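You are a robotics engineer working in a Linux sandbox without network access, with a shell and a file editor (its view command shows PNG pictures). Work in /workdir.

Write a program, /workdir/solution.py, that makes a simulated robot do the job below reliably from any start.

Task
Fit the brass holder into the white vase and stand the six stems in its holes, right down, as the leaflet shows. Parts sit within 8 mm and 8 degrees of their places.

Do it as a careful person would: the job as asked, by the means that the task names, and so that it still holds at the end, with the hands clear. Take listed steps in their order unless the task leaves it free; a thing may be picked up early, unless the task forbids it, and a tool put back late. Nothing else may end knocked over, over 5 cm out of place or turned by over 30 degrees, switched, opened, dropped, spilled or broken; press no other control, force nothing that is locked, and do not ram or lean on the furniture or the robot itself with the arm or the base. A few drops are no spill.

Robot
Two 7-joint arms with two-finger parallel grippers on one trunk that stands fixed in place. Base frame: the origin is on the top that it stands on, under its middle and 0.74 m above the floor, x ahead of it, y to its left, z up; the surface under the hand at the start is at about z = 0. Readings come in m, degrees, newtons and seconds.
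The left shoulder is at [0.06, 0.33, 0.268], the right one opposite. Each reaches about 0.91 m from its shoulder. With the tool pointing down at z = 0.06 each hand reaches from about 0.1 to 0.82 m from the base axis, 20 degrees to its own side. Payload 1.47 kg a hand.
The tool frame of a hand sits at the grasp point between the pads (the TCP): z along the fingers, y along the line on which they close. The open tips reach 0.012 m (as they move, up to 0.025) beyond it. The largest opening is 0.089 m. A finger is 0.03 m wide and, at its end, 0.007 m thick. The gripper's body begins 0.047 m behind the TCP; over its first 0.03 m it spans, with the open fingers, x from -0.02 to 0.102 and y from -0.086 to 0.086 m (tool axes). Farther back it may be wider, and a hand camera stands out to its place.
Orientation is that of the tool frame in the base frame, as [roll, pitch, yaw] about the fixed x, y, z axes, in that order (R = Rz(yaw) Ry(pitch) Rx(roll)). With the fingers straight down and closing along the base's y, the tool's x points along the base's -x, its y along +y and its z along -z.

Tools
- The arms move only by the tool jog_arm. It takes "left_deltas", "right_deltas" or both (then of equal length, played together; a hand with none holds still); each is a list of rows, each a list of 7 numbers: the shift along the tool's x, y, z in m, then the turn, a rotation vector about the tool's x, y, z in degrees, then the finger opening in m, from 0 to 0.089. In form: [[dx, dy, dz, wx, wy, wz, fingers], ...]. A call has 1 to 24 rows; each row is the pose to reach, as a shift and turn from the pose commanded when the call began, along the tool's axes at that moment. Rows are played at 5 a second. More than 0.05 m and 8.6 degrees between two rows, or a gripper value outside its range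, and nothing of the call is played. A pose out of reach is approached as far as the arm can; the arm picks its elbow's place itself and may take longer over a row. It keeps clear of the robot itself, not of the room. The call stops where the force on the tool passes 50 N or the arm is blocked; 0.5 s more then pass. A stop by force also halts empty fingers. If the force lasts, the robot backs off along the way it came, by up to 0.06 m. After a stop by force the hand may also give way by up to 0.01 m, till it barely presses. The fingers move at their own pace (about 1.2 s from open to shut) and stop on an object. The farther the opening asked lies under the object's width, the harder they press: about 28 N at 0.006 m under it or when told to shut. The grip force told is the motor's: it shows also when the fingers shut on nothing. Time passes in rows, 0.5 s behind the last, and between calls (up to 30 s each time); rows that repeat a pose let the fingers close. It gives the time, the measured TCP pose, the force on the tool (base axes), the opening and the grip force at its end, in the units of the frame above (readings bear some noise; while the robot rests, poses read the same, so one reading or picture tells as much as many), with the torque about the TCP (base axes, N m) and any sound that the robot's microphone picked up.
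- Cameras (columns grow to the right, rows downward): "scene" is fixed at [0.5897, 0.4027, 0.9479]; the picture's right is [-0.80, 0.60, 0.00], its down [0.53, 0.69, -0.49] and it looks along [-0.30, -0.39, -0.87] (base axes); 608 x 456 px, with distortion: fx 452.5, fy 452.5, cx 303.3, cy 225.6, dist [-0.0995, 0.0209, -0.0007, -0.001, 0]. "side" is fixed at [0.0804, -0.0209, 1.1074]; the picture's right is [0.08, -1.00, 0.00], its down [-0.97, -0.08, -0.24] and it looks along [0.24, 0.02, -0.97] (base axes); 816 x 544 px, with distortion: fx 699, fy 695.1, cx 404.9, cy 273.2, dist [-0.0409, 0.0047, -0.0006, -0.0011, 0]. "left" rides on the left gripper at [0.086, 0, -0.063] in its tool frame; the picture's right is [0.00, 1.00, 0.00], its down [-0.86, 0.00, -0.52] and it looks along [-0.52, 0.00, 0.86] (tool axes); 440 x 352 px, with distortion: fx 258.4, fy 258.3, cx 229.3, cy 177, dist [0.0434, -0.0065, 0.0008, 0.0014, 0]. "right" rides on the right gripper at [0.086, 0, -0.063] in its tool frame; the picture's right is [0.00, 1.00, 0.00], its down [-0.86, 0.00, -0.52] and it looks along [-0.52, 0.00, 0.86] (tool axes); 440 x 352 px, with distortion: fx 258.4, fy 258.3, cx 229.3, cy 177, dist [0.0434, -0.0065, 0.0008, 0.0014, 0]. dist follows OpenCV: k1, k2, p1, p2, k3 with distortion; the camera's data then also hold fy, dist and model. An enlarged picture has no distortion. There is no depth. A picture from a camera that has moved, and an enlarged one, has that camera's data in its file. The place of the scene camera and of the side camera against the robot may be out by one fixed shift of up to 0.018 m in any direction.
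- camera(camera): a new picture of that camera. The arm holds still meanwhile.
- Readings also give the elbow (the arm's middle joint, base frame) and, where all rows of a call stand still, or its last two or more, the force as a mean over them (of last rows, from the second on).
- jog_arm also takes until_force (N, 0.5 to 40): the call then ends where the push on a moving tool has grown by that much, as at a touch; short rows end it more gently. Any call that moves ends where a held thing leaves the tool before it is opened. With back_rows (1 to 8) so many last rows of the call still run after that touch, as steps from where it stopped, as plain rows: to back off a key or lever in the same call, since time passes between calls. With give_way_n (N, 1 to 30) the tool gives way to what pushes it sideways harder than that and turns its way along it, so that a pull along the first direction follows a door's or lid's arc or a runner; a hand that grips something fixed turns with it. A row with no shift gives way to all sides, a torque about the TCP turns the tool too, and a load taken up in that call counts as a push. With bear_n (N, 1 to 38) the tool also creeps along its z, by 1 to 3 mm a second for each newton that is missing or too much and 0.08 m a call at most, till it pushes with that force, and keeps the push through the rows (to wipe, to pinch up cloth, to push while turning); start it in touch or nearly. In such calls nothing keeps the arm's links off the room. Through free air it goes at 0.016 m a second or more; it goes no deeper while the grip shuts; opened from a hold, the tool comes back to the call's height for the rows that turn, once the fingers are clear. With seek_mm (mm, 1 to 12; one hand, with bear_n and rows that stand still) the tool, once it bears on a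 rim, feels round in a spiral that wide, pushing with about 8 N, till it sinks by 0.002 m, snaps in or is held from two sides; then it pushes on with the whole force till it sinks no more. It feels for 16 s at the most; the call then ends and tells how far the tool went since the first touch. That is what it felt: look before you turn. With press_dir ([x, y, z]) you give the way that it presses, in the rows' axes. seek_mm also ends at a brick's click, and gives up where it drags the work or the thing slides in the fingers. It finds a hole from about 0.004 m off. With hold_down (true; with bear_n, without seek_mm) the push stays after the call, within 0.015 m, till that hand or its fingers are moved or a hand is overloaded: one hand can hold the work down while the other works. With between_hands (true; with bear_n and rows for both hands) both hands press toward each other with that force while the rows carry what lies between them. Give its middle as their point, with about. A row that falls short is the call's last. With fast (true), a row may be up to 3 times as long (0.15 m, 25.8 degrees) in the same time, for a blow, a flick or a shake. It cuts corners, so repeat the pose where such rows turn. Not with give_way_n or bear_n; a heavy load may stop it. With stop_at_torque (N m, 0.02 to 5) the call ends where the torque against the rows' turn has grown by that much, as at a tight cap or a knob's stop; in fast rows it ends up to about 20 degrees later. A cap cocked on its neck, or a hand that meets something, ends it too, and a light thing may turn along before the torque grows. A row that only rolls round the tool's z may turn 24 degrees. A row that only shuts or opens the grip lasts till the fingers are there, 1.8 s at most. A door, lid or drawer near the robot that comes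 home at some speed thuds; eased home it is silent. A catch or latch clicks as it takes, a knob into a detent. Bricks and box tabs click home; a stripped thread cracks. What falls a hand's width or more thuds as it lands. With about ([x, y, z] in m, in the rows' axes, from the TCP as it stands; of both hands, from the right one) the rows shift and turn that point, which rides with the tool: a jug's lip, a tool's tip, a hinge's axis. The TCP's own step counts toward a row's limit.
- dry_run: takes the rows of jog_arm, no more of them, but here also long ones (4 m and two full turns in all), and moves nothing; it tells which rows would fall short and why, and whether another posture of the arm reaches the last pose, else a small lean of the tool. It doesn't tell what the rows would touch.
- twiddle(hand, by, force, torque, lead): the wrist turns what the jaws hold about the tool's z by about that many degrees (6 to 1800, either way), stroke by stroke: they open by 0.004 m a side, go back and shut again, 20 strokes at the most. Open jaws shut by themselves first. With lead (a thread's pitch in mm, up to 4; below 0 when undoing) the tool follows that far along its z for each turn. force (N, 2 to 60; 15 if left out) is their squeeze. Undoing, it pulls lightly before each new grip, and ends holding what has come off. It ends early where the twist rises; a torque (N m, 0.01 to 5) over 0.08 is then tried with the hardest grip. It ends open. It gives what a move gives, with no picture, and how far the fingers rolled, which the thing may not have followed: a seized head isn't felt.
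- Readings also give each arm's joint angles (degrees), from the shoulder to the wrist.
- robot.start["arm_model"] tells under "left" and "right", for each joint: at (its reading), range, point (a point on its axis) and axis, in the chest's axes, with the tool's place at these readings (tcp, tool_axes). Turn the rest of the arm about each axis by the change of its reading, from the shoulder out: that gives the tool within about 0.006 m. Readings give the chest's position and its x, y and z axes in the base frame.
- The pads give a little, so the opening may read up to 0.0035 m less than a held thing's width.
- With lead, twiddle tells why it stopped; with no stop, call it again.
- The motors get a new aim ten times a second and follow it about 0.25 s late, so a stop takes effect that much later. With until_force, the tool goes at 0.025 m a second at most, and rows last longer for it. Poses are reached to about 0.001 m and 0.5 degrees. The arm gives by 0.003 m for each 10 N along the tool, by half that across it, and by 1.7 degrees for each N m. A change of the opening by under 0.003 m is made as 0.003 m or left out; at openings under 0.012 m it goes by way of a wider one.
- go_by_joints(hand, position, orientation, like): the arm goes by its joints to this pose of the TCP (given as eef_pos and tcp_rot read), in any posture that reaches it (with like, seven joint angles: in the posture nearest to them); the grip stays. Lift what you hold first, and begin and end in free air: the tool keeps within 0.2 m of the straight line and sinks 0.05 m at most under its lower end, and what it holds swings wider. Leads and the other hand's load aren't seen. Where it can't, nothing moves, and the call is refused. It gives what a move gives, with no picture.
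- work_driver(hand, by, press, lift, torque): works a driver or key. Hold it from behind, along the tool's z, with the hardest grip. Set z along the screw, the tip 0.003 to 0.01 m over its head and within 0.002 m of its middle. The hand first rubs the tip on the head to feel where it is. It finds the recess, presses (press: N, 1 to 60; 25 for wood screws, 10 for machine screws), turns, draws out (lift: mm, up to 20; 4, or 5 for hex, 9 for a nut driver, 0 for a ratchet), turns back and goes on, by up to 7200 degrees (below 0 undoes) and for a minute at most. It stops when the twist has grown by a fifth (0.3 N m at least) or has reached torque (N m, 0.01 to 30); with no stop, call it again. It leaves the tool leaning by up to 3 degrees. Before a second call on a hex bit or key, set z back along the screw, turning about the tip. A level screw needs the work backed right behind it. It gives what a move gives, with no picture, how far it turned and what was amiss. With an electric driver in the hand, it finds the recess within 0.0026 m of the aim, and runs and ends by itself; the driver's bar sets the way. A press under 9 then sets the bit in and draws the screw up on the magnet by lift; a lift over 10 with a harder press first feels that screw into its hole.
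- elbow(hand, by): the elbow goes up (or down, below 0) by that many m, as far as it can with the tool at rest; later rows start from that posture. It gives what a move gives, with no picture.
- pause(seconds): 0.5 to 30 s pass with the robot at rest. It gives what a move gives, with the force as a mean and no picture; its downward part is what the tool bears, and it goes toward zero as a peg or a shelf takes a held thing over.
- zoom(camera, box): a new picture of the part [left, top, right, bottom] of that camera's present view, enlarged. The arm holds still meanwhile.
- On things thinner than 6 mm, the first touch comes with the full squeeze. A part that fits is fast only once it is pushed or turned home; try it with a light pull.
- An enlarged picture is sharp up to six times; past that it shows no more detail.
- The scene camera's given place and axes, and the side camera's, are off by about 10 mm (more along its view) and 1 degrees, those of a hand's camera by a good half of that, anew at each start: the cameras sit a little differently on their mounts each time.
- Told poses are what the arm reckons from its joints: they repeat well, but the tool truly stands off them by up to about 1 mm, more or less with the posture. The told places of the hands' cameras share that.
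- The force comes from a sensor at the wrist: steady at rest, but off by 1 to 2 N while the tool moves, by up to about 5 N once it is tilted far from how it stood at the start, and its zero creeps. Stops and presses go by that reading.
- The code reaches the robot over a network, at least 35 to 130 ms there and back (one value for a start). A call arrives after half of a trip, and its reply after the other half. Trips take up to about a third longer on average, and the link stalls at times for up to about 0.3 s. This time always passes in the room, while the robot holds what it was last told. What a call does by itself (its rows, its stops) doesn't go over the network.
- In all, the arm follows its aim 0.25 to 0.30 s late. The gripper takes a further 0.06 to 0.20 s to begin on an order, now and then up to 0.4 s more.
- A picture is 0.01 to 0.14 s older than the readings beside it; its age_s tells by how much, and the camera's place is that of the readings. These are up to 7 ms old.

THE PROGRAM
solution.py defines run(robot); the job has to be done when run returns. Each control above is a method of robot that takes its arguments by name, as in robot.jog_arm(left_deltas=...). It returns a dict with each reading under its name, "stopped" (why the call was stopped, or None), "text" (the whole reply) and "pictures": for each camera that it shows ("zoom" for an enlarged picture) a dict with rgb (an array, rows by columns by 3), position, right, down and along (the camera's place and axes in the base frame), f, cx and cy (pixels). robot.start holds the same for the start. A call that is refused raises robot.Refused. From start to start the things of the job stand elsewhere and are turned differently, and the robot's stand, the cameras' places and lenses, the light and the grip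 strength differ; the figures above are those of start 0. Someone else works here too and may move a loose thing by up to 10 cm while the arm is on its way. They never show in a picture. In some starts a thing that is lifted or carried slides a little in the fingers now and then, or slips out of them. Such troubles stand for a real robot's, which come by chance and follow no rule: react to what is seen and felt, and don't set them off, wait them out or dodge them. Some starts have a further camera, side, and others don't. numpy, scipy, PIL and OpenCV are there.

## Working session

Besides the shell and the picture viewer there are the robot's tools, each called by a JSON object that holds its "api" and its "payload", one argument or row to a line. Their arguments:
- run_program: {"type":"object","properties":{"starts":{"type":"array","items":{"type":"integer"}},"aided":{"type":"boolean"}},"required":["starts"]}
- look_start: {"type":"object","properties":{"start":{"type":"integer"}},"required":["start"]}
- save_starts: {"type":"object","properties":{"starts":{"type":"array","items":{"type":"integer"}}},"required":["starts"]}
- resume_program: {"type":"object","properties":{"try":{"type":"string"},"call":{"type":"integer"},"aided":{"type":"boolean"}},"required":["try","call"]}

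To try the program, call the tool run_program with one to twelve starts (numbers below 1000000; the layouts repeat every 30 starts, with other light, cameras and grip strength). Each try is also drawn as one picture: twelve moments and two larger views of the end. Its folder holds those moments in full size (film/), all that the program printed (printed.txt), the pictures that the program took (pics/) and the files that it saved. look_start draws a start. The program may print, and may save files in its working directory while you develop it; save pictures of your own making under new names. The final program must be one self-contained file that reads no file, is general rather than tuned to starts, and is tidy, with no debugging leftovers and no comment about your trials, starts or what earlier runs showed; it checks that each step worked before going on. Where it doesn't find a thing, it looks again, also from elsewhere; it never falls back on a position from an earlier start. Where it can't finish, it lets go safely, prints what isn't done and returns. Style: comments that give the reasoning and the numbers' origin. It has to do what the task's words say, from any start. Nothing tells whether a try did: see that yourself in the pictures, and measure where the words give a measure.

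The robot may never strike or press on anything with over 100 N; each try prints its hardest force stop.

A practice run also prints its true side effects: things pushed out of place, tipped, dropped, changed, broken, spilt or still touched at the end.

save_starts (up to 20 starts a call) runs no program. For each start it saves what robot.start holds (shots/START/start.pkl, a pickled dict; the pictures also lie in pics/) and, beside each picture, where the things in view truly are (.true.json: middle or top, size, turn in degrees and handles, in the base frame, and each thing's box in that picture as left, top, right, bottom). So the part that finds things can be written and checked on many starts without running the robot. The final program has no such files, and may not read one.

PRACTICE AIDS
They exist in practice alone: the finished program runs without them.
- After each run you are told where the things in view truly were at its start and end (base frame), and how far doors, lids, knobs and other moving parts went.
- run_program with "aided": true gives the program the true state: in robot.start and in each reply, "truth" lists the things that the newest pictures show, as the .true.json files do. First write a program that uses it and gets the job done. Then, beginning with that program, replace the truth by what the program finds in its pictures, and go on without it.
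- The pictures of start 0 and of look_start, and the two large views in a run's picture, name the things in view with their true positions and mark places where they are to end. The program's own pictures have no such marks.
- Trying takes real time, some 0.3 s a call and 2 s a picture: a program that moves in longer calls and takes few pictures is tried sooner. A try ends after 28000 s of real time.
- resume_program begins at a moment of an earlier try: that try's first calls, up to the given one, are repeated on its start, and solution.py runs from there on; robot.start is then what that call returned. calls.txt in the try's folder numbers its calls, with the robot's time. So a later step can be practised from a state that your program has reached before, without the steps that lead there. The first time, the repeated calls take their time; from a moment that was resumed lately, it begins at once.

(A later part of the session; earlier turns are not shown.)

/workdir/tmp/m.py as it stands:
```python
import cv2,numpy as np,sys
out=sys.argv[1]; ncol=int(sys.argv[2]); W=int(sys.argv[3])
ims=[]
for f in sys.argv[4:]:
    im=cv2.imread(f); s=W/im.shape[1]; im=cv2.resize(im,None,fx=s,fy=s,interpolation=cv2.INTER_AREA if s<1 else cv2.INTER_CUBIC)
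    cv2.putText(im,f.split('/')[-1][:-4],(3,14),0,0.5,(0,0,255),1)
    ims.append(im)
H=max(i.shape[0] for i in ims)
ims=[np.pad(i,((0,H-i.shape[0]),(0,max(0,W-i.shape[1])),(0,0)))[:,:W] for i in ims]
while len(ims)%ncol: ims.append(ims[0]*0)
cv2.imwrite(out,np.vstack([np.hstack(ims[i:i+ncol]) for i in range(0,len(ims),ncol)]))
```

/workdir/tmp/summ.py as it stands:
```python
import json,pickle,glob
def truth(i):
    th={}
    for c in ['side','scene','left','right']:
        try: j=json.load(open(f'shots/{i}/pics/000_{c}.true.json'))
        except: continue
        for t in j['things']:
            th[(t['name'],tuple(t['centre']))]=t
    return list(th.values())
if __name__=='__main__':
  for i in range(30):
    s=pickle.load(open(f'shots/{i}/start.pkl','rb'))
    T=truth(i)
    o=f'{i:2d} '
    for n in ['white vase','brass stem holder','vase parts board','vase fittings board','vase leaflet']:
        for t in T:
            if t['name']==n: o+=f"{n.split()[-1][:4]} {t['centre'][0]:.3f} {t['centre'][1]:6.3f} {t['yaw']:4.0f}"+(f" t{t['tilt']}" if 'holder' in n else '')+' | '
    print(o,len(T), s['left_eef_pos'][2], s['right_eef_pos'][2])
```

View /workdir/tmp/m1.png

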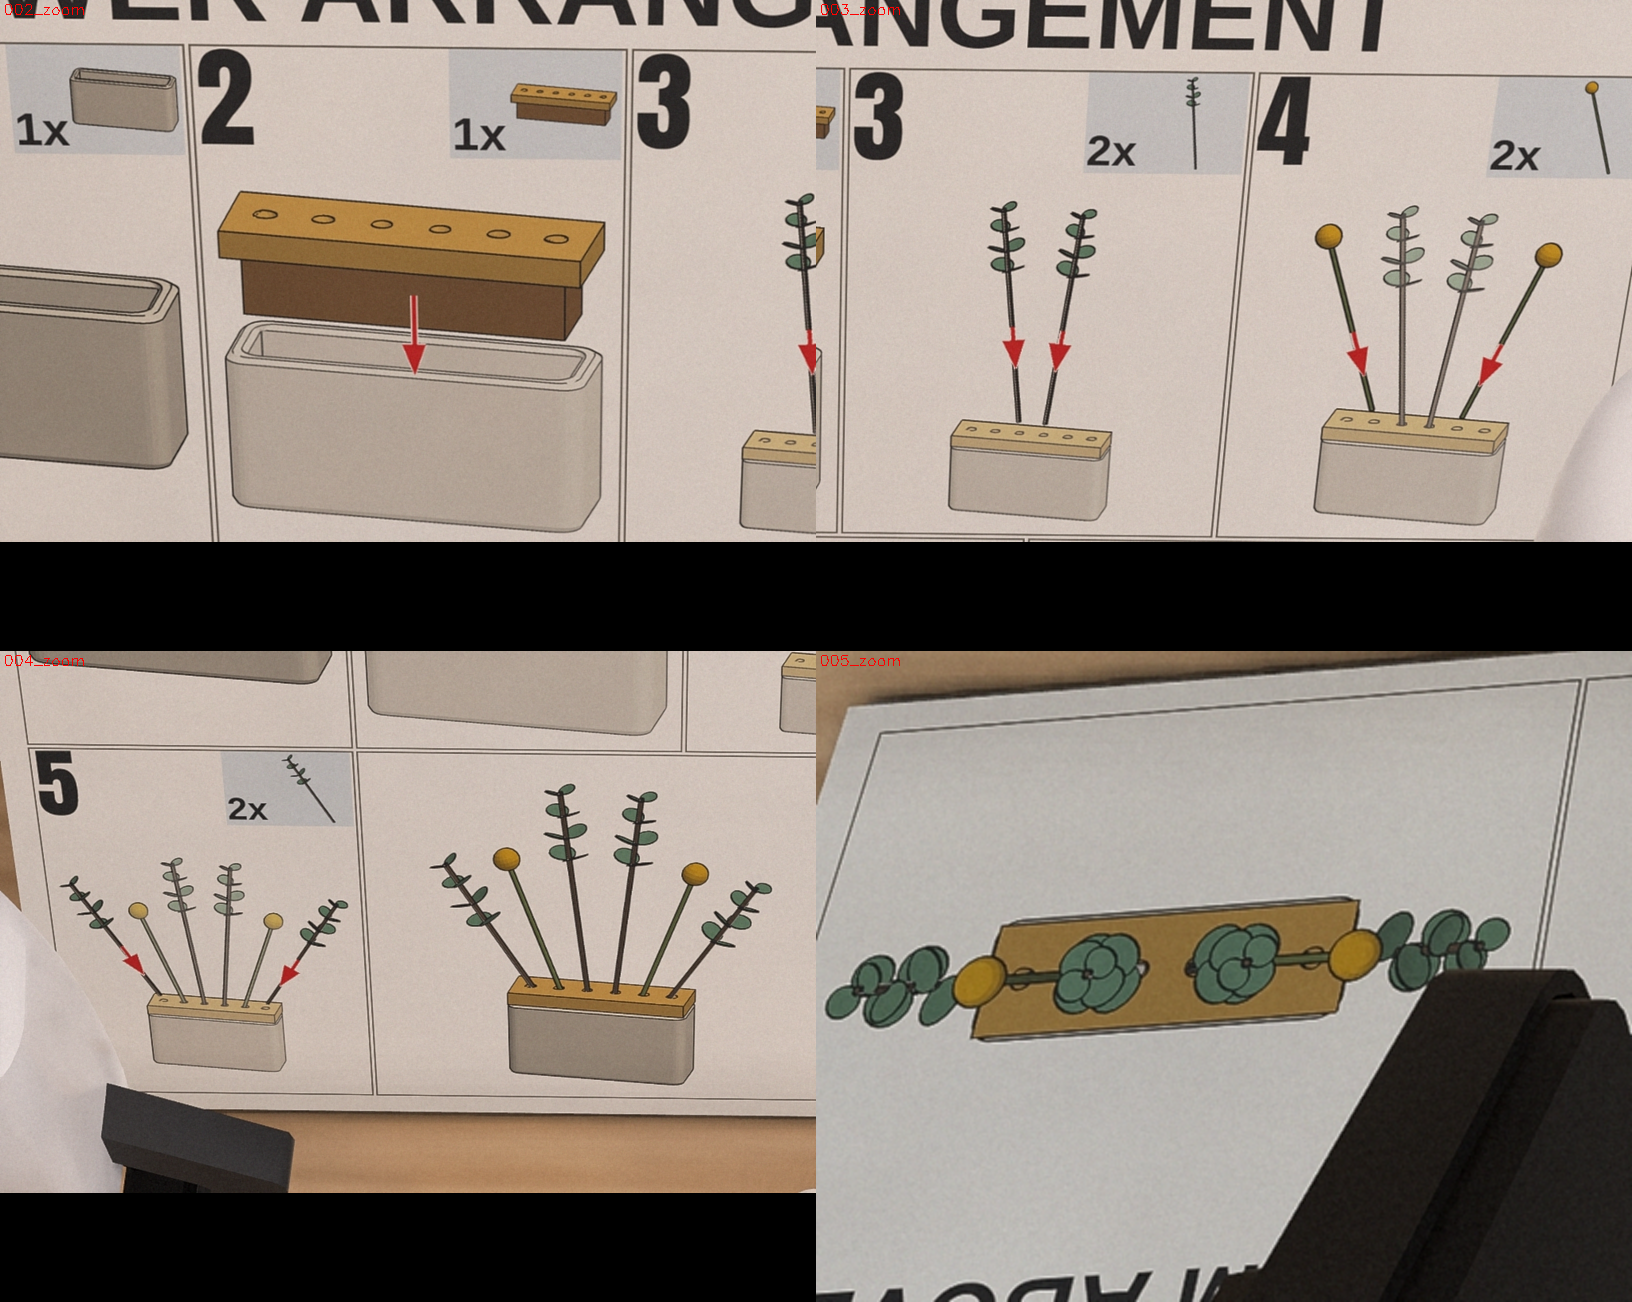

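View /workdir/tmp/m2.png

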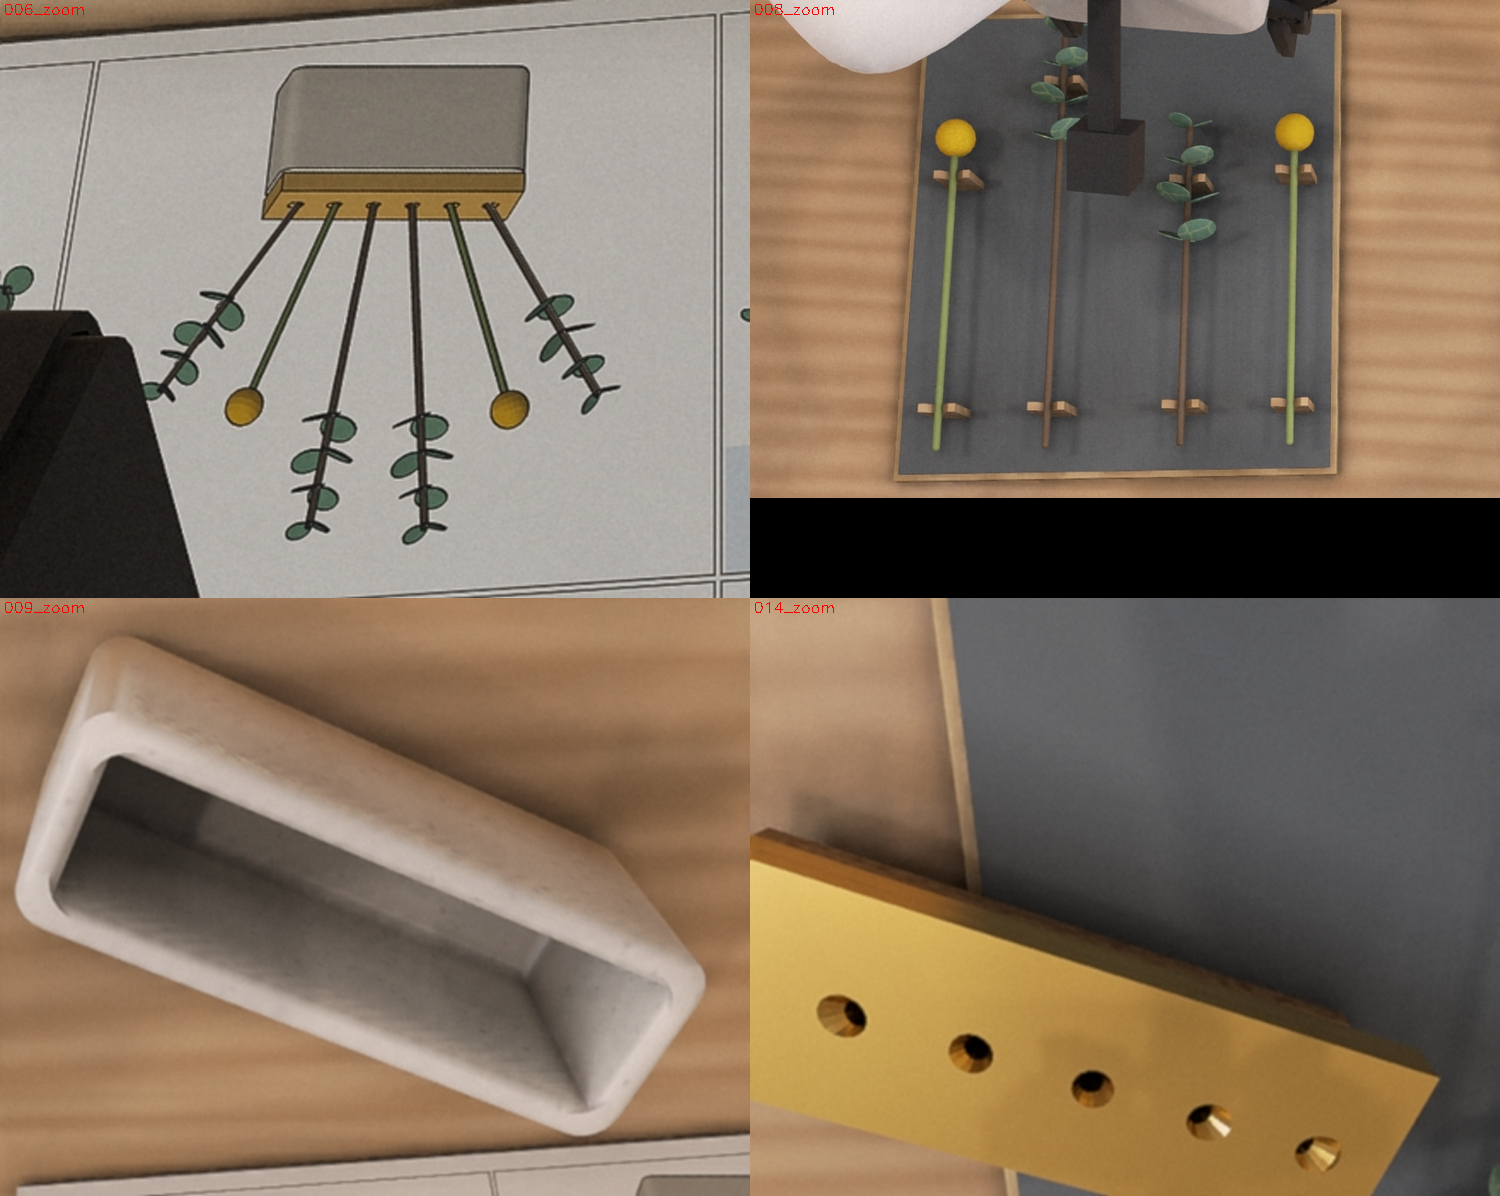

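```bash
cd /workdir; cat > tmp/leaf.py <<'E'
import pickle,cv2,numpy as np,sys
sys.path.insert(0,'tmp')
from summ import truth
def proj(p,P):
    R=np.array([p['right'],p['down'],p['along']]); c=(P-p['position'])@R.T
    K=np.array([[p['f'],0,p['cx']],[0,p.get('fy',p['f']),p['cy']],[0,0,1]])
    return cv2.projectPoints(c.reshape(-1,3),np.zeros(3),np.zeros(3),K,np.array(p.get('dist',np.zeros(5)),float))[0].reshape(P.shape[:-1]+(2,))
ims=[]
for i in range(30):
    s=pickle.load(open(f'shots/{i}/start.pkl','rb'))
    L=[t for t in truth(i) if 'leaflet' in t['name']][0]
    a=np.radians(L['yaw']); ex=np.array([np.cos(a),np.sin(a),0]); ey=np.array([-np.sin(a),np.cos(a),0]); c=np.array(L['centre'])
    u,v=np.meshgrid(np.linspace(-.22,.22,300),np.linspace(.55,-.55,230))
    P=c+u[...,None]*ex+v[...,None]*(ey*0.18+np.array([0,0,0.265]))
    n=np.cross(ex,ey*0.18+np.array([0,0,0.265])); n/=np.linalg.norm(n)
    best=max(['scene','side'],key=lambda k:(lambda d:abs(d@n)/np.linalg.norm(d)**2*s['pictures'][k]['f'])(s['pictures'][k]['position']-c))
    p=s['pictures'][best]; m=proj(p,P).astype(np.float32)
    ims.append(cv2.remap(p['rgb'][:,:,::-1],m[...,0],m[...,1],cv2.INTER_CUBIC))
cv2.imwrite('tmp/m1.png',np.vstack([np.hstack(ims[i:i+6]) for i in range(0,30,6)]))
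E
python3 tmp/leaf.py
mkdir -p src; cat > src/base.py <<'E'
import numpy as np, cv2, pickle
from scipy.spatial.transform import Rotation as Rot
def unit(v):
    v=np.asarray(v,float); return v/np.linalg.norm(v)
def frame(z,x):
    z=unit(z); y=unit(np.cross(z,x)); return np.column_stack([np.cross(y,z),y,z])
def down(yaw=0,tilt=0):
    return Rot.from_euler('z',yaw,degrees=True).as_matrix()@np.diag([-1.,1,-1])@Rot.from_euler('y',tilt,degrees=True).as_matrix()
class Arm:
    def __init__(s,robot,side):
        s.robot=robot; s.side=side; s.take(robot.start); s.cp=s.p.copy(); s.cR=s.R.copy(); s.grip=0.089
    def take(s,r):
        s.r=r; k=s.side
        s.p=np.array(r[k+'_eef_pos']); s.R=Rot.from_euler('xyz',r[k+'_tcp_rot'],degrees=True).as_matrix(); s.q=np.array(r[k+'_joint angles'])
        s.f=np.array(r[k+'_contact_force']); s.m=np.array(r[k+'_moment']); s.op=r[k+'_opening']
    def sync(s): s.cp=s.p.copy(); s.cR=s.R.copy()
    def go(s,p=None,R=None,grip=None,step=0.04,turn=8,hold=0,**kw):
        p=s.cp if p is None else np.array(p,float); R=s.cR if R is None else R
        if grip is not None: s.grip=grip
        p0,R0=s.cp,s.cR; w=Rot.from_matrix(R0.T@R).as_rotvec()
        n=max(1,int(np.ceil(max(np.linalg.norm(p-p0)/step,np.degrees(np.linalg.norm(w))/turn))))
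        W=[(p0+(p-p0)*i/n,R0@Rot.from_rotvec(w*i/n).as_matrix()) for i in range(1,n+1)]; W+=[W[-1]]*hold
        while W:
            c,W=W[:24],W[24:]
            rows=[[*map(float,s.cR.T@(a-s.cp)),*map(float,Rot.from_matrix(s.cR.T@b).as_rotvec(degrees=True)),s.grip] for a,b in c]
            r=s.robot.jog_arm(**{s.side+'_deltas':rows},**kw); s.take(r); s.cp,s.cR=c[-1]
            if r['stopped']: print('STOP',r['stopped']); s.sync(); break
        print(s.side,'t',r['t'],'p',s.p,'err',np.round((s.p-p)*1000,1),np.round(np.degrees(np.linalg.norm(Rot.from_matrix(R.T@s.R).as_rotvec())),2),'q',s.q,'f',s.f,'m',s.m,'op',s.op)
        return r
E
cat src/base.py > solution.py; cat >> solution.py <<'E'
def proj(p,P):
    R=np.array([p['right'],p['down'],p['along']]); c=R@(np.array(P)-p['position']); return p['cx']+p['f']*c[0]/c[2],p['cy']+p['f']*c[1]/c[2]
def run(robot):
    L=Arm(robot,'left'); R=Arm(robot,'right')
    side=robot.start['pictures']['side']
    R.go([0.36,-0.45,0.30],down())
    P=np.array([0.25,0.30,0.18])
    def shot():
        u,v=proj(side,P+[0,0,0.09]); robot.zoom(camera='side',box=[int(u-180),int(v-120),int(u+180),int(v+120)])
    P=np.array([0.33,0.15,0.22])
    L.go(P,down(0),hold=2); shot()
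    L.go(grip=0.0,hold=6); shot(); robot.camera(camera='left')
    L.go(P,down(90),hold=2); shot()
    L.go(grip=0.089,hold=6); shot(); robot.camera(camera='left')
    L.go(grip=0.03,hold=6); shot(); robot.camera(camera='left')
    T=[t for t in robot.start['truth'] if 'holder' in t['name']][0]
    c=np.array(T['centre']); c[2]=0.055
    yaw=T['yaw']-90
    Rr=down(yaw,31.2)
    for h in [0.16,0.12]:
        cam=c+[0,0,h]
        R.go(cam-Rr@[0.086,0,-0.063]+[0,0,0.0],Rr,hold=2,grip=0.089)
        robot.camera(camera='right')
    robot.zoom(camera='right',box=[60,120,200,232]);robot.zoom(camera='right',box=[160,120,300,232]);robot.zoom(camera='right',box=[260,120,400,232])
E
```

```text
(no output)
```

View /workdir/tmp/m1.png

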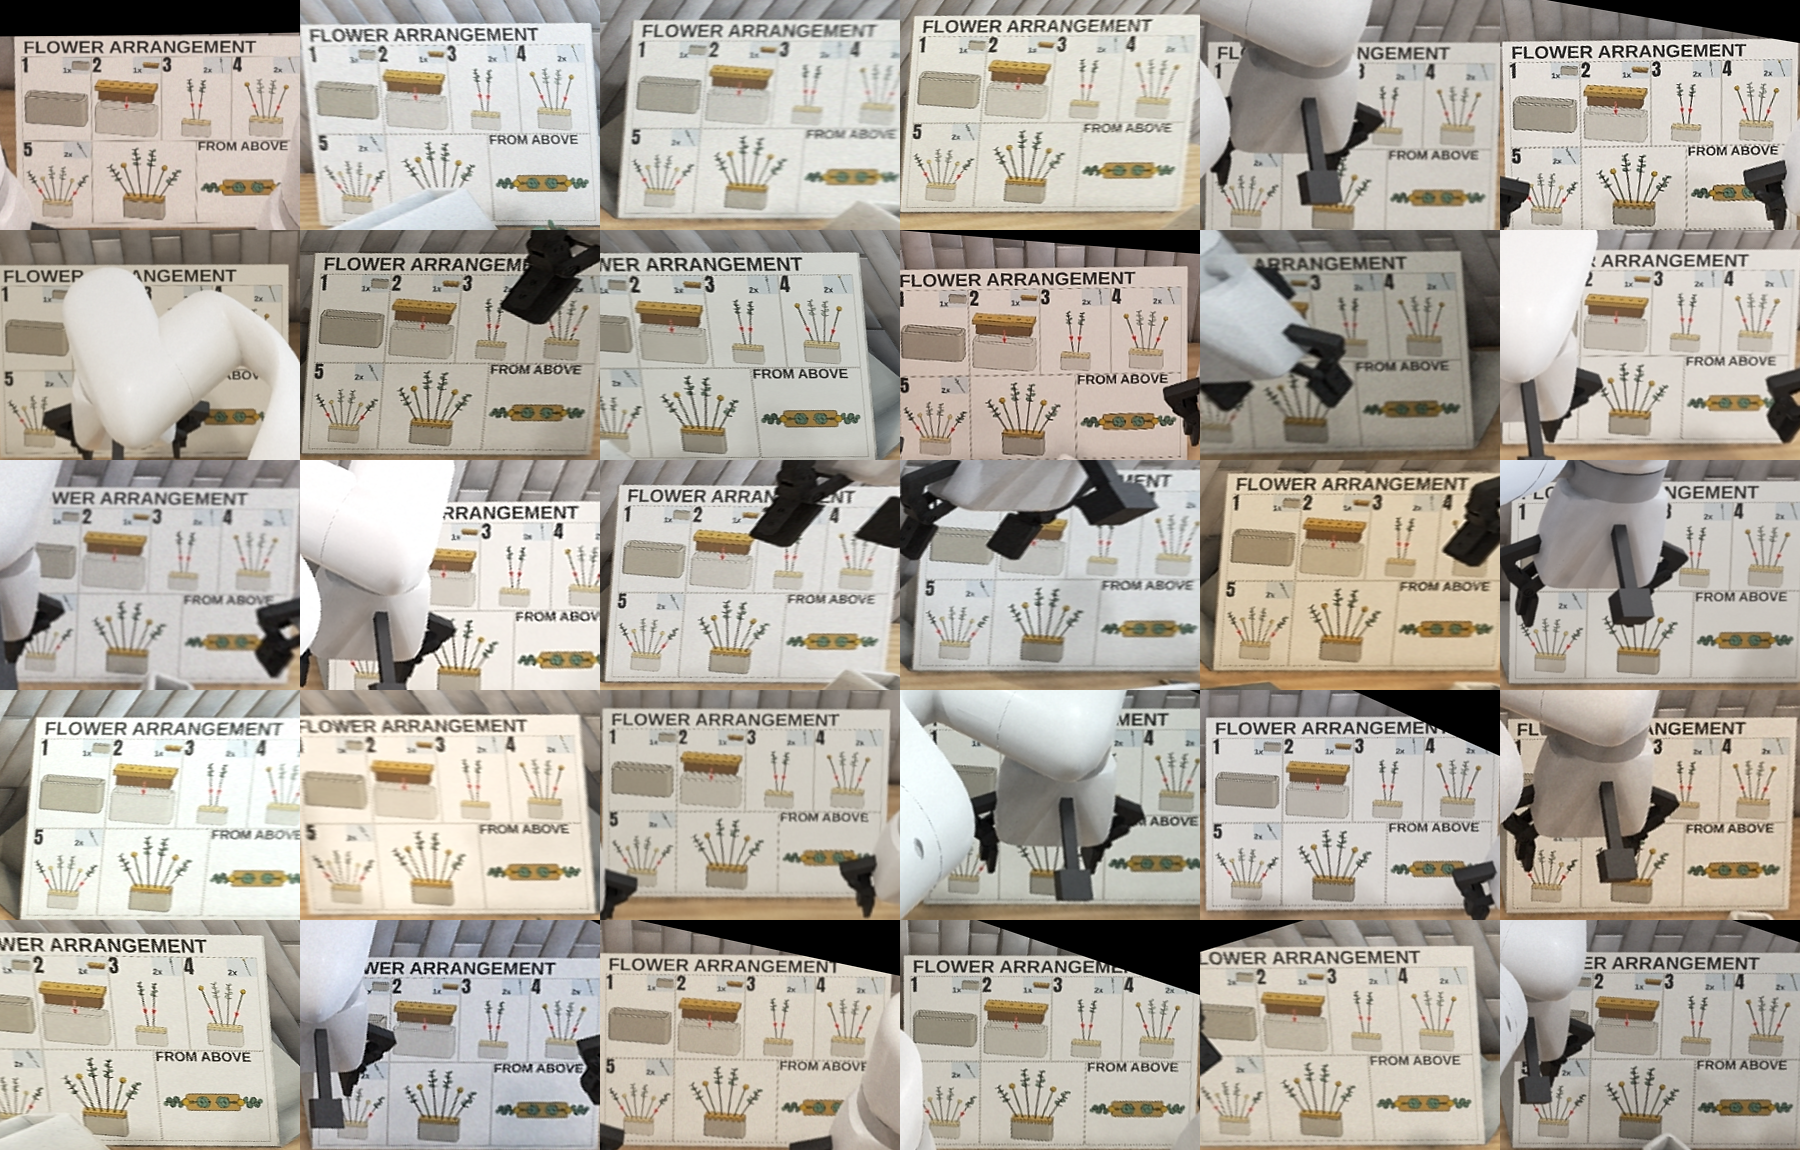

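```bash
cd /workdir; sed -i "s/yaw=T\['yaw'\]-90/yaw=T['yaw']-270/; s/for h in \[0.16,0.12\]/for h in [0.18,0.135]/" solution.py
```

```text
(no output)
```

{"api": "run_program", "payload": {
  "starts": [3],
  "aided": true
}}

```text
start 3: the program ran to its end; ended at 24 s after 21 calls; force stops 0; side effects: none; picture: runs/005_start3/film.png
truly, at the start (base frame, m): white vase middle [0.375, -0.073, 0.043], turned -41.0 degrees; brass stem holder middle [0.346, -0.469, 0.032], turned 151.0 degrees; yellow drumstick flower middle [0.281, 0.344, 0.036], turned -85.0 degrees; long eucalyptus sprig middle [0.319, 0.282, 0.036], turned -85.0 degrees; short eucalyptus sprig middle [0.293, 0.199, 0.036], turned -85.0 degrees; yellow drumstick flower middle [0.299, 0.134, 0.036], turned -85.0 degrees; long eucalyptus sprig middle [0.345, -0.292, 0.036], turned -100.0 degrees; short eucalyptus sprig middle [0.298, -0.37, 0.036], turned -100.0 degrees; vase leaflet middle [0.634, -0.105, 0.133], turned -94.0 degrees; vase parts board middle [0.322, 0.247, 0.02], turned -85.0 degrees; vase fittings board middle [0.328, -0.391, 0.02], turned -100.0 degrees
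truly, at the end (base frame, m): white vase middle [0.375, -0.073, 0.043], turned -41.0 degrees; brass stem holder middle [0.346, -0.469, 0.032], turned 151.0 degrees; yellow drumstick flower middle [0.281, 0.344, 0.036], turned -85.0 degrees; long eucalyptus sprig middle [0.319, 0.282, 0.036], turned -85.0 degrees; short eucalyptus sprig middle [0.293, 0.199, 0.036], turned -85.0 degrees; yellow drumstick flower middle [0.299, 0.134, 0.036], turned -85.0 degrees; long eucalyptus sprig middle [0.345, -0.292, 0.036], turned -100.0 degrees; short eucalyptus sprig middle [0.298, -0.37, 0.036], turned -100.0 degrees; vase fittings board middle [0.328, -0.391, 0.02], turned -100.0 degrees; vase parts board middle [0.322, 0.247, 0.02], turned -85.0 degrees; vase leaflet middle [0.634, -0.105, 0.133], turned -94.0 degrees
right t 3.2 p [ 0.361  -0.4494  0.2997] err [ 1.   0.6 -0.3] 0.1 q [  46.6  -51.8  -45.7  130.7  -34.2   90.7 -166.2] f [-0.1 -0.2 -0.1] m [ 0.03 -0.01  0.  ] op 0.0887
left t 4.9 p [0.3297 0.1502 0.2201] err [-0.3  0.2  0.1] 0.1 q [  59.9  -30.9  -23.2  144.6  -13.    64.9 -134.8] f [0.  0.3 0.1] m [-0.04  0.    0.  ] op 0.0887
left t 8.2 p [0.3296 0.1502 0.22  ] err [-0.4  0.2  0. ] 0.1 q [  59.9  -30.9  -23.2  144.6  -13.    64.8 -134.8] f [0.  0.3 0.2] m [-0.04  0.    0.  ] op 0.0
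left t 11.7 p [0.3295 0.1499 0.2197] err [-0.5 -0.1 -0.3] 0.3 q [ 42.7 -28.4  -8.  144.7  -4.2  63.7 -52.7] f [0.  0.2 0.1] m [-0.03  0.01  0.  ] op 0.0
left t 14.9 p [0.3295 0.1499 0.2197] err [-0.5 -0.1 -0.3] 0.3 q [ 42.7 -28.4  -8.  144.7  -4.2  63.7 -52.7] f [ 0.   0.1 -0.1] m [-0.01  0.   -0.01] op 0.0887
left t 17.8 p [0.3295 0.1499 0.2196] err [-0.5 -0.1 -0.4] 0.3 q [ 42.7 -28.4  -8.  144.8  -4.2  63.7 -52.7] f [ 0.   0.2 -0.1] m [-0.02  0.    0.  ] op 0.0301
right t 22.1 p [ 0.3272 -0.504   0.136 ] err [ 1.   0.8 -0.6] 0.0 q [ 21.2 -39.4 -72.  149.9  -8.7  53.5 -98.4] f [-0.2 -0.1  0.2] m [ 0.01 -0.01 -0.02] op 0.0887
right t 23.5 p [ 0.3266 -0.5044  0.0912] err [ 0.4  0.4 -0.4] 0.1 q [  28.9  -36.   -82.7  152.    -9.    45.5 -102.4] f [-0.1 -0.4  0.2] m [0.03 0.01 0.  ] op 0.0887
```

```bash
cd /workdir; P=runs/005_start3/pics; ls $P | grep png; python3 tmp/m.py tmp/m1.png 2 816 $(ls $P/*zoom.png | head -4); python3 tmp/m.py tmp/m2.png 3 600 $(ls $P/*left.png | tail -3) $(ls $P/*right.png | tail -1) $(ls $P/*zoom.png | tail -3)
```

```text
000_left.png
000_right.png
000_scene.png
000_side.png
003_zoom.png
006_zoom.png
007_left.png
009_zoom.png
012_zoom.png
013_left.png
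015_zoom.png
016_left.png
019_right.png
021_right.png
022_zoom.png
023_zoom.png
024_zoom.png
```

View /workdir/tmp/m1.png

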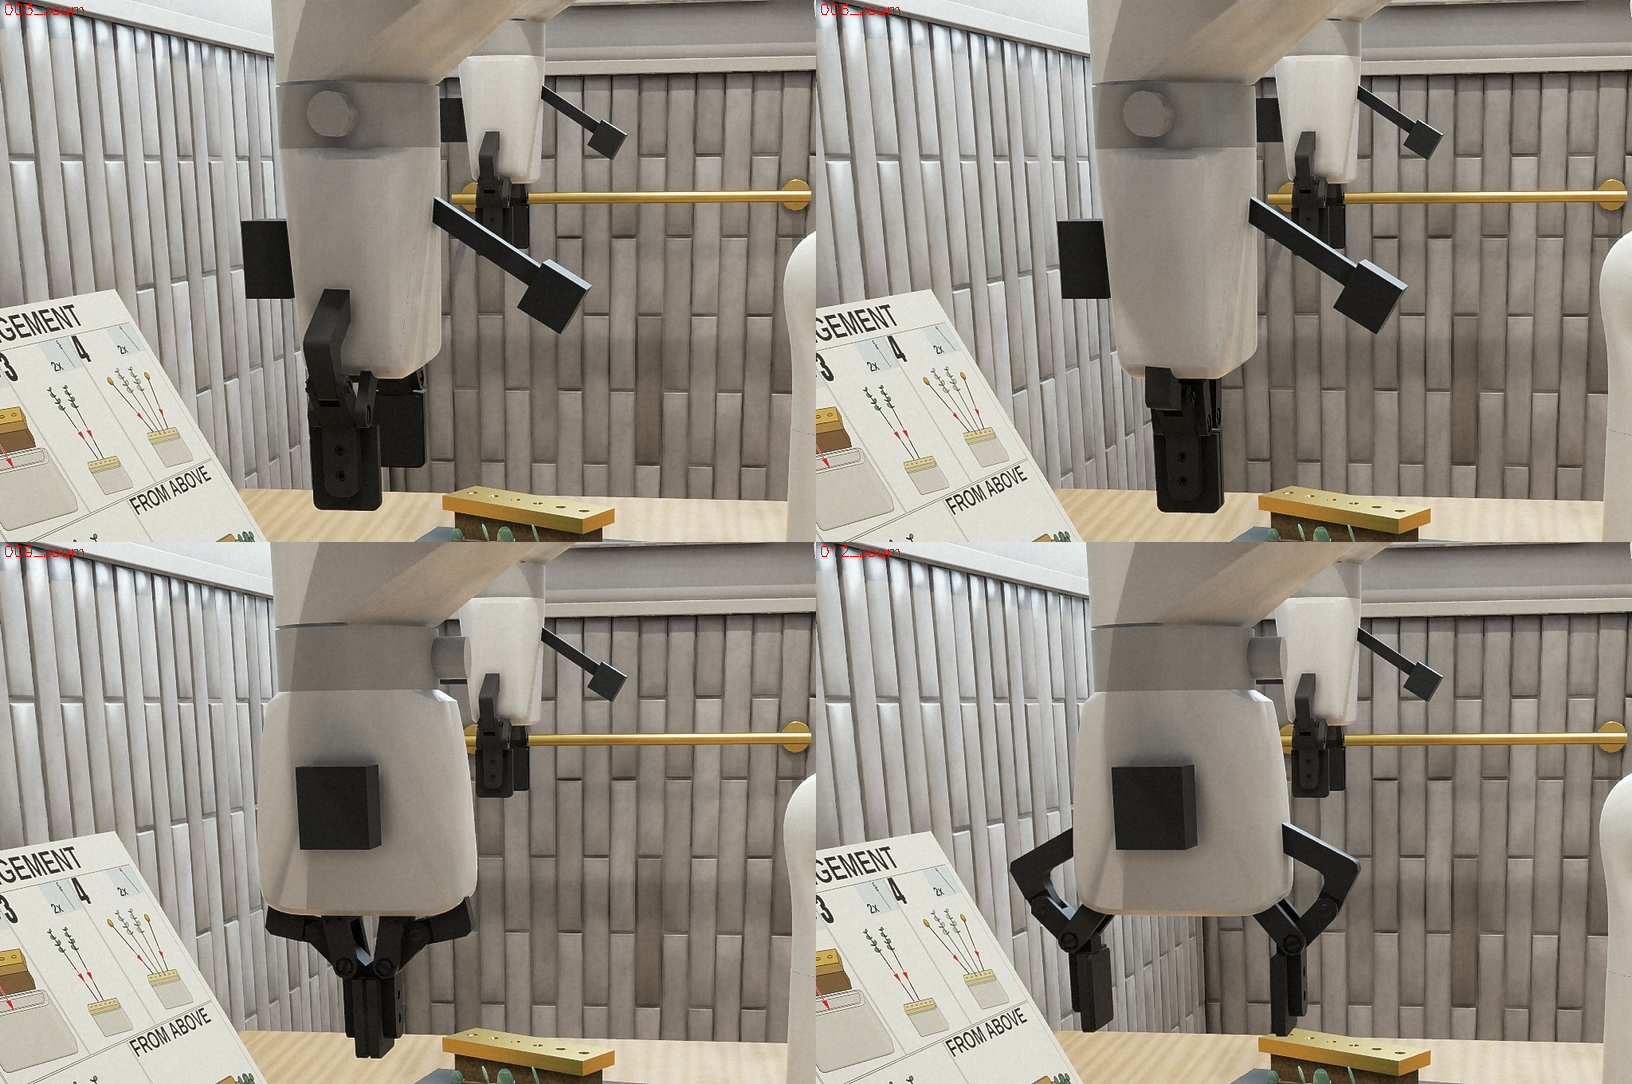

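View /workdir/tmp/m2.png

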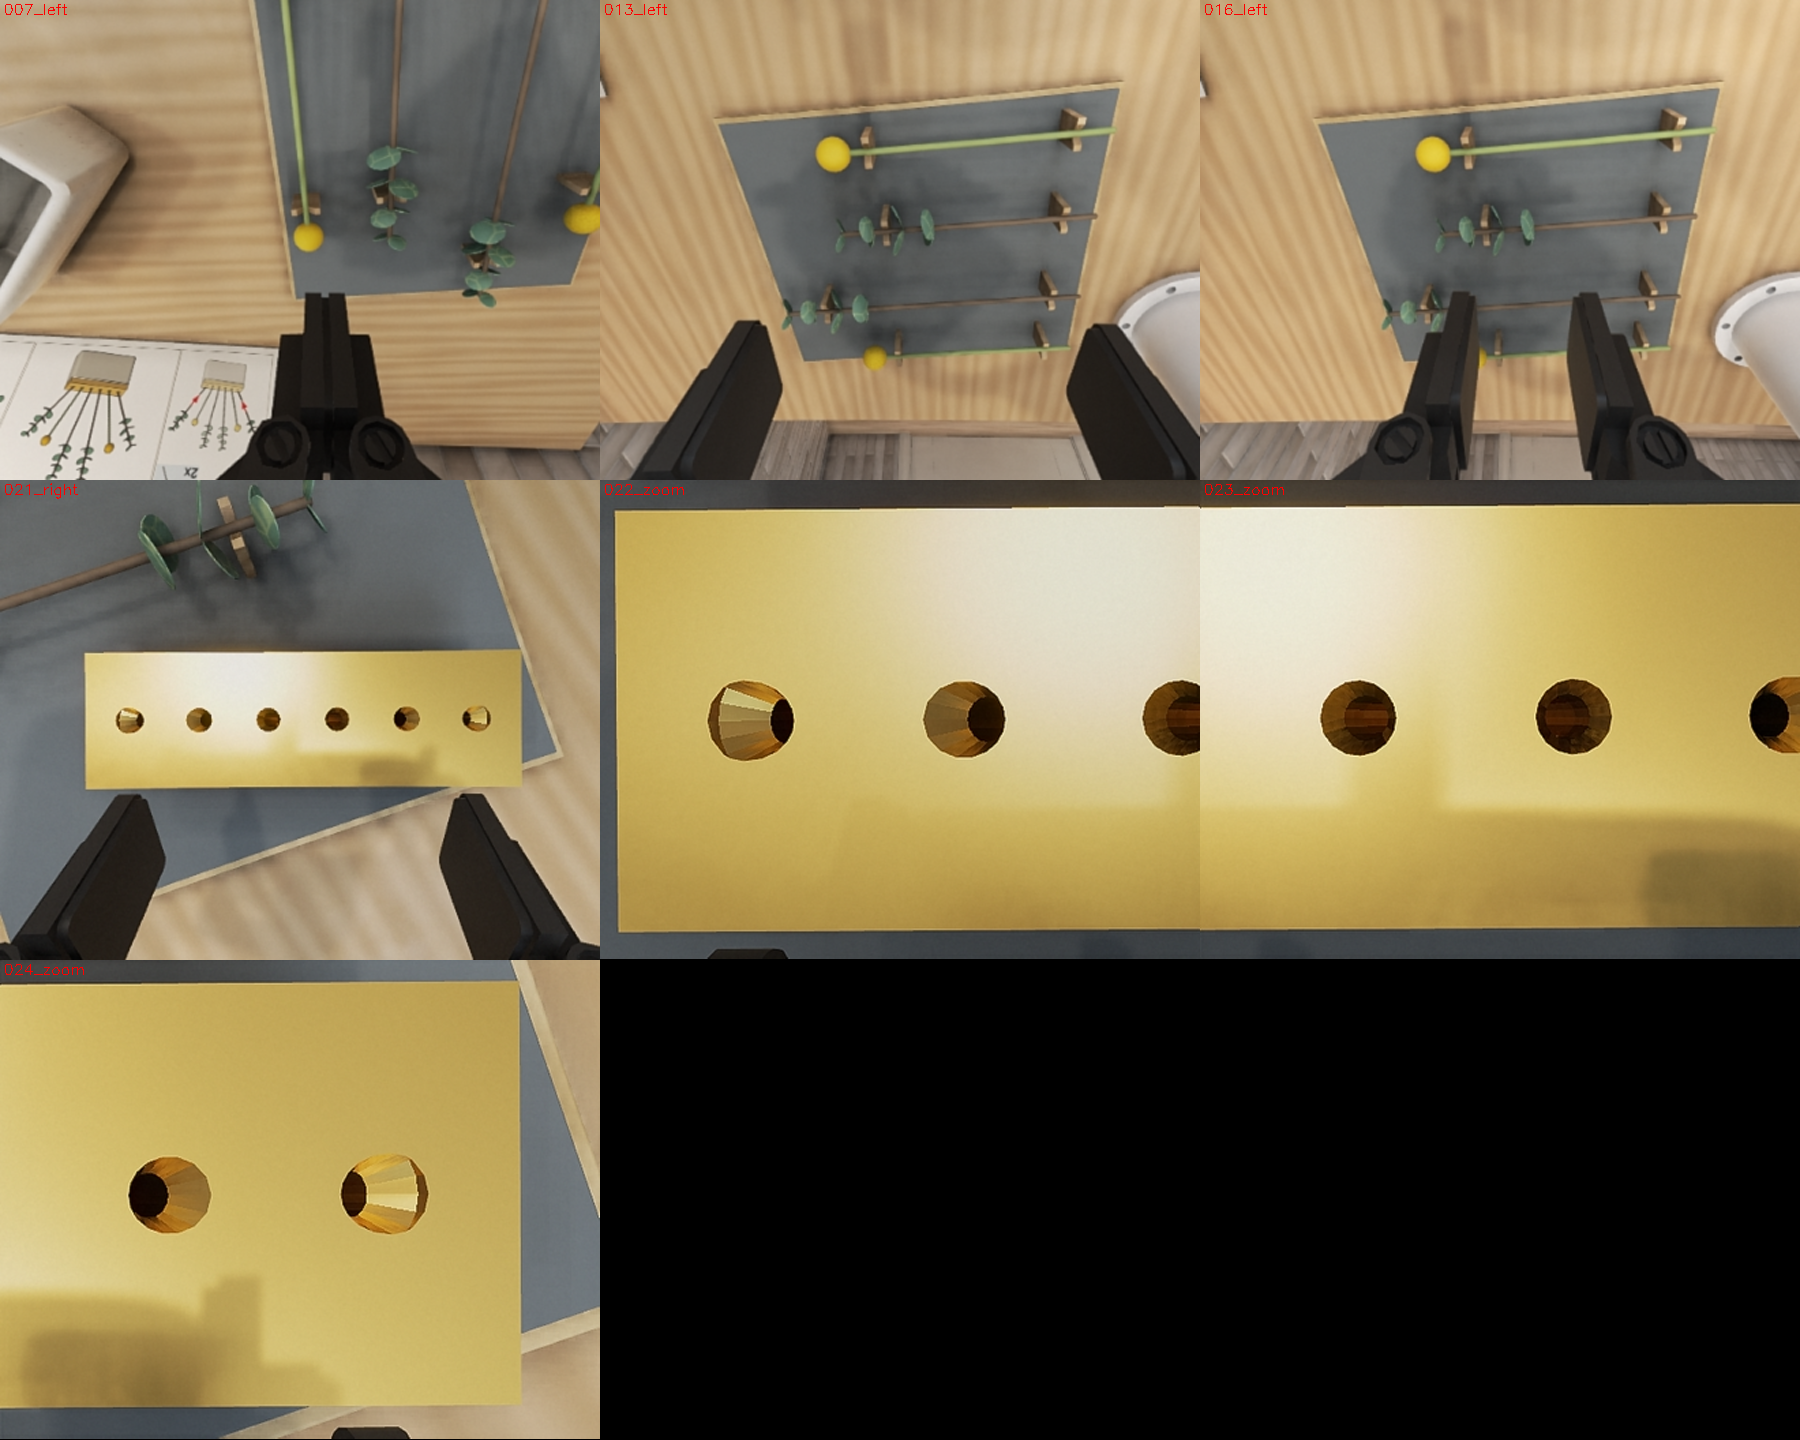

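```bash
cd /workdir; cat > tmp/kin.py <<'E'
import numpy as np,pickle,sys
sys.path.insert(0,'src')
from base import *
class Kin:
    def __init__(s,start,side):
        m=start['arm_model'][side]; s.at=np.radians(m['at']); s.lo,s.hi=np.radians(m['range']).T
        c=np.array(start['chest position']); A=np.array(start['chest axes']).T
        s.pt=np.array(m['point'])@A.T+c; s.ax=np.array(m['axis'])@A.T; s.ax/=np.linalg.norm(s.ax,axis=1)[:,None]
        s.tcp=A@m['tcp']+c; s.R0=Rot.from_matrix(A@np.array(m['tool_axes']).T).as_matrix()
    def fk(s,q):
        R=np.eye(3); t=np.zeros(3); P=[];A=[]
        Rs=Rot.from_rotvec(s.ax*(q-s.at)[:,None]).as_matrix()
        for i in range(7):
            P.append(R@s.pt[i]+t); A.append(R@s.ax[i])
            t=t+R@(s.pt[i]-Rs[i]@s.pt[i]); R=R@Rs[i]
        return R@s.tcp+t,R@s.R0,np.array(P),np.array(A)
    def track(s,q,p,R,W=None,n=40):
        p0,R0,_,_=s.fk(q); w=Rot.from_matrix(R0.T@R).as_rotvec(); q=q.copy()
        W=np.ones(7) if W is None else W
        for i in list(range(1,n+1))+[n]*3:
            pp=p0+(p-p0)*i/n; RR=R0@Rot.from_rotvec(w*i/n).as_matrix()
            a,b,P,A=s.fk(q); J=np.vstack([np.cross(A,a-P).T,A.T])
            e=np.r_[pp-a,Rot.from_matrix(RR@b.T).as_rotvec()]
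            q+=W*(J.T@np.linalg.solve((J*W)@J.T+1e-6*np.eye(6),e))
        return q
if __name__=='__main__':
    np.set_printoptions(precision=1,suppress=True)
    s=pickle.load(open('shots/3/start.pkl','rb'))
    K=Kin(s,'left'); q=K.at; print(np.degrees(q))
    q=K.track(q,np.array([.33,.15,.22]),down(0)); print(np.degrees(q),'[59.9 -30.9 -23.2 144.6 -13. 64.9 -134.8]')
    q=K.track(np.radians([59.9,-30.9,-23.2,144.6,-13,64.9,-134.8]),np.array([.33,.15,.22]),down(90)); print(np.degrees(q),'[ 42.7 -28.4  -8.  144.7  -4.2  63.7 -52.7]')
    K=Kin(s,'right'); q=K.at; print(np.degrees(q))
    q=K.track(q,np.array([.36,-.45,.3]),down(0)); print(np.degrees(q),'[  46.6  -51.8  -45.7  130.7  -34.2   90.7 -166.2]')
    q=K.track(np.radians([46.6,-51.8,-45.7,130.7,-34.2,90.7,-166.2]),np.array([.3262,-.5048,.1366]),down(-119,31.2)); print(np.degrees(q),'[  21.2  -39.4  -72.  149.9   -8.7   53.5  -98.4]')
    q=K.track(np.radians([21.2,-39.4,-72,149.9,-8.7,53.5,-98.4]),np.array([.3262,-.5048,.0916]),down(-119,31.2)); print(np.degrees(q),'[  28.9  -36.   -82.7  152.    -9.    45.5 -102.4]')
    np.set_printoptions(precision=4,suppress=True)
    for side in ['left','right']:
        K=Kin(s,side); print(*K.fk(np.zeros(7)),sep='\n')
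    for i in range(0,30,4):
        s=pickle.load(open(f'shots/{i}/start.pkl','rb')); p=s['pictures']['left']
        R=Rot.from_euler('xyz',s['left_tcp_rot'],degrees=True).as_matrix()
        print(R.T@(p['position']-s['left_eef_pos']),R.T@p['along'],p['f'],p['cx'],p['cy'],p['rgb'].shape,p['dist'], s['pictures']['right']['f'])
E
python3 tmp/kin.py
```

```text
[  60.9  -30.8  -22.9  118.4  -11.5   90.5 -139.2]
[  60.7  -31.   -23.9  144.5  -13.4   64.9 -134.4] [59.9 -30.9 -23.2 144.6 -13. 64.9 -134.8]
[ 42.  -28.5  -7.5 144.8  -4.   63.5 -52.8] [ 42.7 -28.4  -8.  144.7  -4.2  63.7 -52.7]
[  63.2  -24.2  -24.7  123.7  -10.1   78.7 -137.5]
[  44.8  -50.5  -45.   130.9  -33.1   89.8 -167.5] [  46.6  -51.8  -45.7  130.7  -34.2   90.7 -166.2]
[ 21.  -39.5 -71.9 149.8  -8.7  53.7 -98.4] [  21.2  -39.4  -72.  149.9   -8.7   53.5  -98.4]
[  28.9  -36.1  -82.7  152.    -9.2   45.5 -102.2] [  28.9  -36.   -82.7  152.    -9.    45.5 -102.4]
[-0.0412  0.33    1.1505]
[[-1.     -0.0005 -0.    ]
 [ 0.0005 -1.      0.0001]
 [-0.      0.0001  1.    ]]
[[ 0.0599  0.33    0.268 ]
 [ 0.0599  0.33    0.268 ]
 [ 0.06    0.33    0.561 ]
 [ 0.1124  0.33    0.561 ]
 [ 0.0349  0.33    0.9036]
 [ 0.0349  0.33    0.9036]
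 [-0.0411  0.3301  1.0007]]
[[ 0.      0.     -1.    ]
 [ 0.0003  1.      0.    ]
 [-0.0001 -0.     -1.    ]
 [ 0.0004  1.     -0.    ]
 [-0.0001 -0.0001 -1.    ]
 [ 0.0004  1.     -0.0001]
 [ 0.     -0.0001 -1.    ]]
[-0.0413 -0.33    1.1503]
[[-1.     -0.0005 -0.    ]
 [ 0.0005 -1.     -0.0002]
 [-0.     -0.0002  1.    ]]
[[ 0.0597 -0.33    0.268 ]
 [ 0.0597 -0.33    0.268 ]
 [ 0.0597 -0.3301  0.561 ]
 [ 0.1122 -0.3301  0.5611]
 [ 0.0348 -0.33    0.9035]
 [ 0.0348 -0.33    0.9035]
 [-0.0412 -0.33    1.0005]]
[[ 0.      0.      1.    ]
 [ 0.0004  1.      0.    ]
 [ 0.      0.      1.    ]
 [ 0.0004  1.      0.0001]
 [-0.     -0.0001  1.    ]
 [ 0.0005  1.      0.0001]
 [-0.     -0.0002  1.    ]]
[ 0.0847  0.0002 -0.0625] [-0.5174  0.0008  0.8558] 258.4 229.3 177.0 (352, 440, 3) [ 0.0434 -0.0065  0.0008  0.0014  0.    ] 258.4
[ 0.0853 -0.0007 -0.0628] [-0.518  -0.0001  0.8554] 258.4 229.3 177.0 (352, 440, 3) [ 0.0434 -0.0065  0.0008  0.0014  0.    ] 258.4
[ 0.0852 -0.0006 -0.0627] [-0.5169  0.0007  0.8561] 258.4 229.3 177.0 (352, 440, 3) [ 0.0434 -0.0065  0.0008  0.0014  0.    ] 258.4
[ 0.087  -0.0013 -0.0629] [-0.5173  0.0008  0.8558] 258.4 229.3 177.0 (352, 440, 3) [ 0.0434 -0.0065  0.0008  0.0014  0.    ] 258.4
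[ 0.0858  0.0009 -0.0631] [-0.5155  0.0001  0.857 ] 258.4 229.3 177.0 (352, 440, 3) [ 0.0434 -0.0065  0.0008  0.0014  0.    ] 258.4
[ 0.0865  0.0016 -0.0625] [-0.5164 -0.0006  0.8564] 258.4 229.3 177.0 (352, 440, 3) [ 0.0434 -0.0065  0.0008  0.0014  0.    ] 258.4
[ 0.0854 -0.0013 -0.0626] [-0.5177 -0.0003  0.8556] 258.4 229.3 177.0 (352, 440, 3) [ 0.0434 -0.0065  0.0008  0.0014  0.    ] 258.4
[ 0.0853 -0.0012 -0.0627] [-0.5158  0.0008  0.8567] 258.4 229.3 177.0 (352, 440, 3) [ 0.0434 -0.0065  0.0008  0.0014  0.    ] 258.4
```

```bash
cd /workdir; cat src/base.py > solution.py; cat >> solution.py <<'E'
def run(robot):
    L=Arm(robot,'left'); R=Arm(robot,'right')
    tr={t['name']:t for t in robot.start['truth']}
    H=tr['brass stem holder']; V=tr['white vase']
    L.go([0.25,0.40,0.33],down(0))
    c=np.array(H['centre']); Rh=down(H['yaw']-180)
    R.go([c[0],c[1],0.20],Rh)
    R.go([c[0],c[1],0.066],Rh,hold=1); robot.camera(camera='right')
    R.go(grip=0.0); robot.camera(camera='right')
    R.go([c[0],c[1],0.20],hold=2); print(robot.pause(seconds=1)['right_contact_force']); robot.camera(camera='right')
    robot.zoom(camera='side',box=[640,250,800,380])
    v=np.array(V['centre']); Rv=down(V['yaw']-180)
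    R.go([v[0],v[1],0.20],Rv)
    R.go([v[0],v[1],0.15],Rv,hold=2); robot.camera(camera='right')
    for z in [0.14,0.135,0.13,0.12,0.11,0.105]:
        r=R.go([v[0],v[1],z],step=0.003,until_force=4)
        if r['stopped']: print(r['text']); break
    r=robot.camera(camera='right'); robot.zoom(camera='scene',box=[180,170,300,290])
    R.go(grip=0.07); r=R.go([v[0],v[1],0.2]); 
    r=robot.camera(camera='scene'); print([t for t in r['truth'] if 'holder' in t['name'] or 'white' in t['name']])
    R.go(grip=0.089)
    a=np.radians(V['yaw']); ex=np.array([np.cos(a),np.sin(a),0]); ey=np.array([-np.sin(a),np.cos(a),0]); ez=np.array([0,0,1.])
    top=np.array([v[0],v[1],0.099])
    Rc=np.array([[0,1,0],[-0.856,0,-0.517],[-0.517,0,0.856]]).T
    R.go([v[0],v[1],0.25],down(V['yaw']-90))
    for s,t in [(0.013,6.5),(0.039,19.5),(0.065,32.5),(-0.013,-6.5),(-0.039,-19.5),(-0.065,-32.5)]:
        d=ex*np.sin(np.radians(t))+ez*np.cos(np.radians(t))
        cam=top+s*ex+0.16*d
        along=-d; dn=-ey; rt=np.cross(dn,along)
        Rt=Rot.from_matrix(np.column_stack([rt,dn,along])@Rc.T).as_matrix()
        R.go(cam-Rt@[0.086,0,-0.063],Rt,hold=2)
        robot.camera(camera='right'); robot.zoom(camera='right',box=[229-37,177-30,229+37,177+30])
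E
```

```text
(no output)
```

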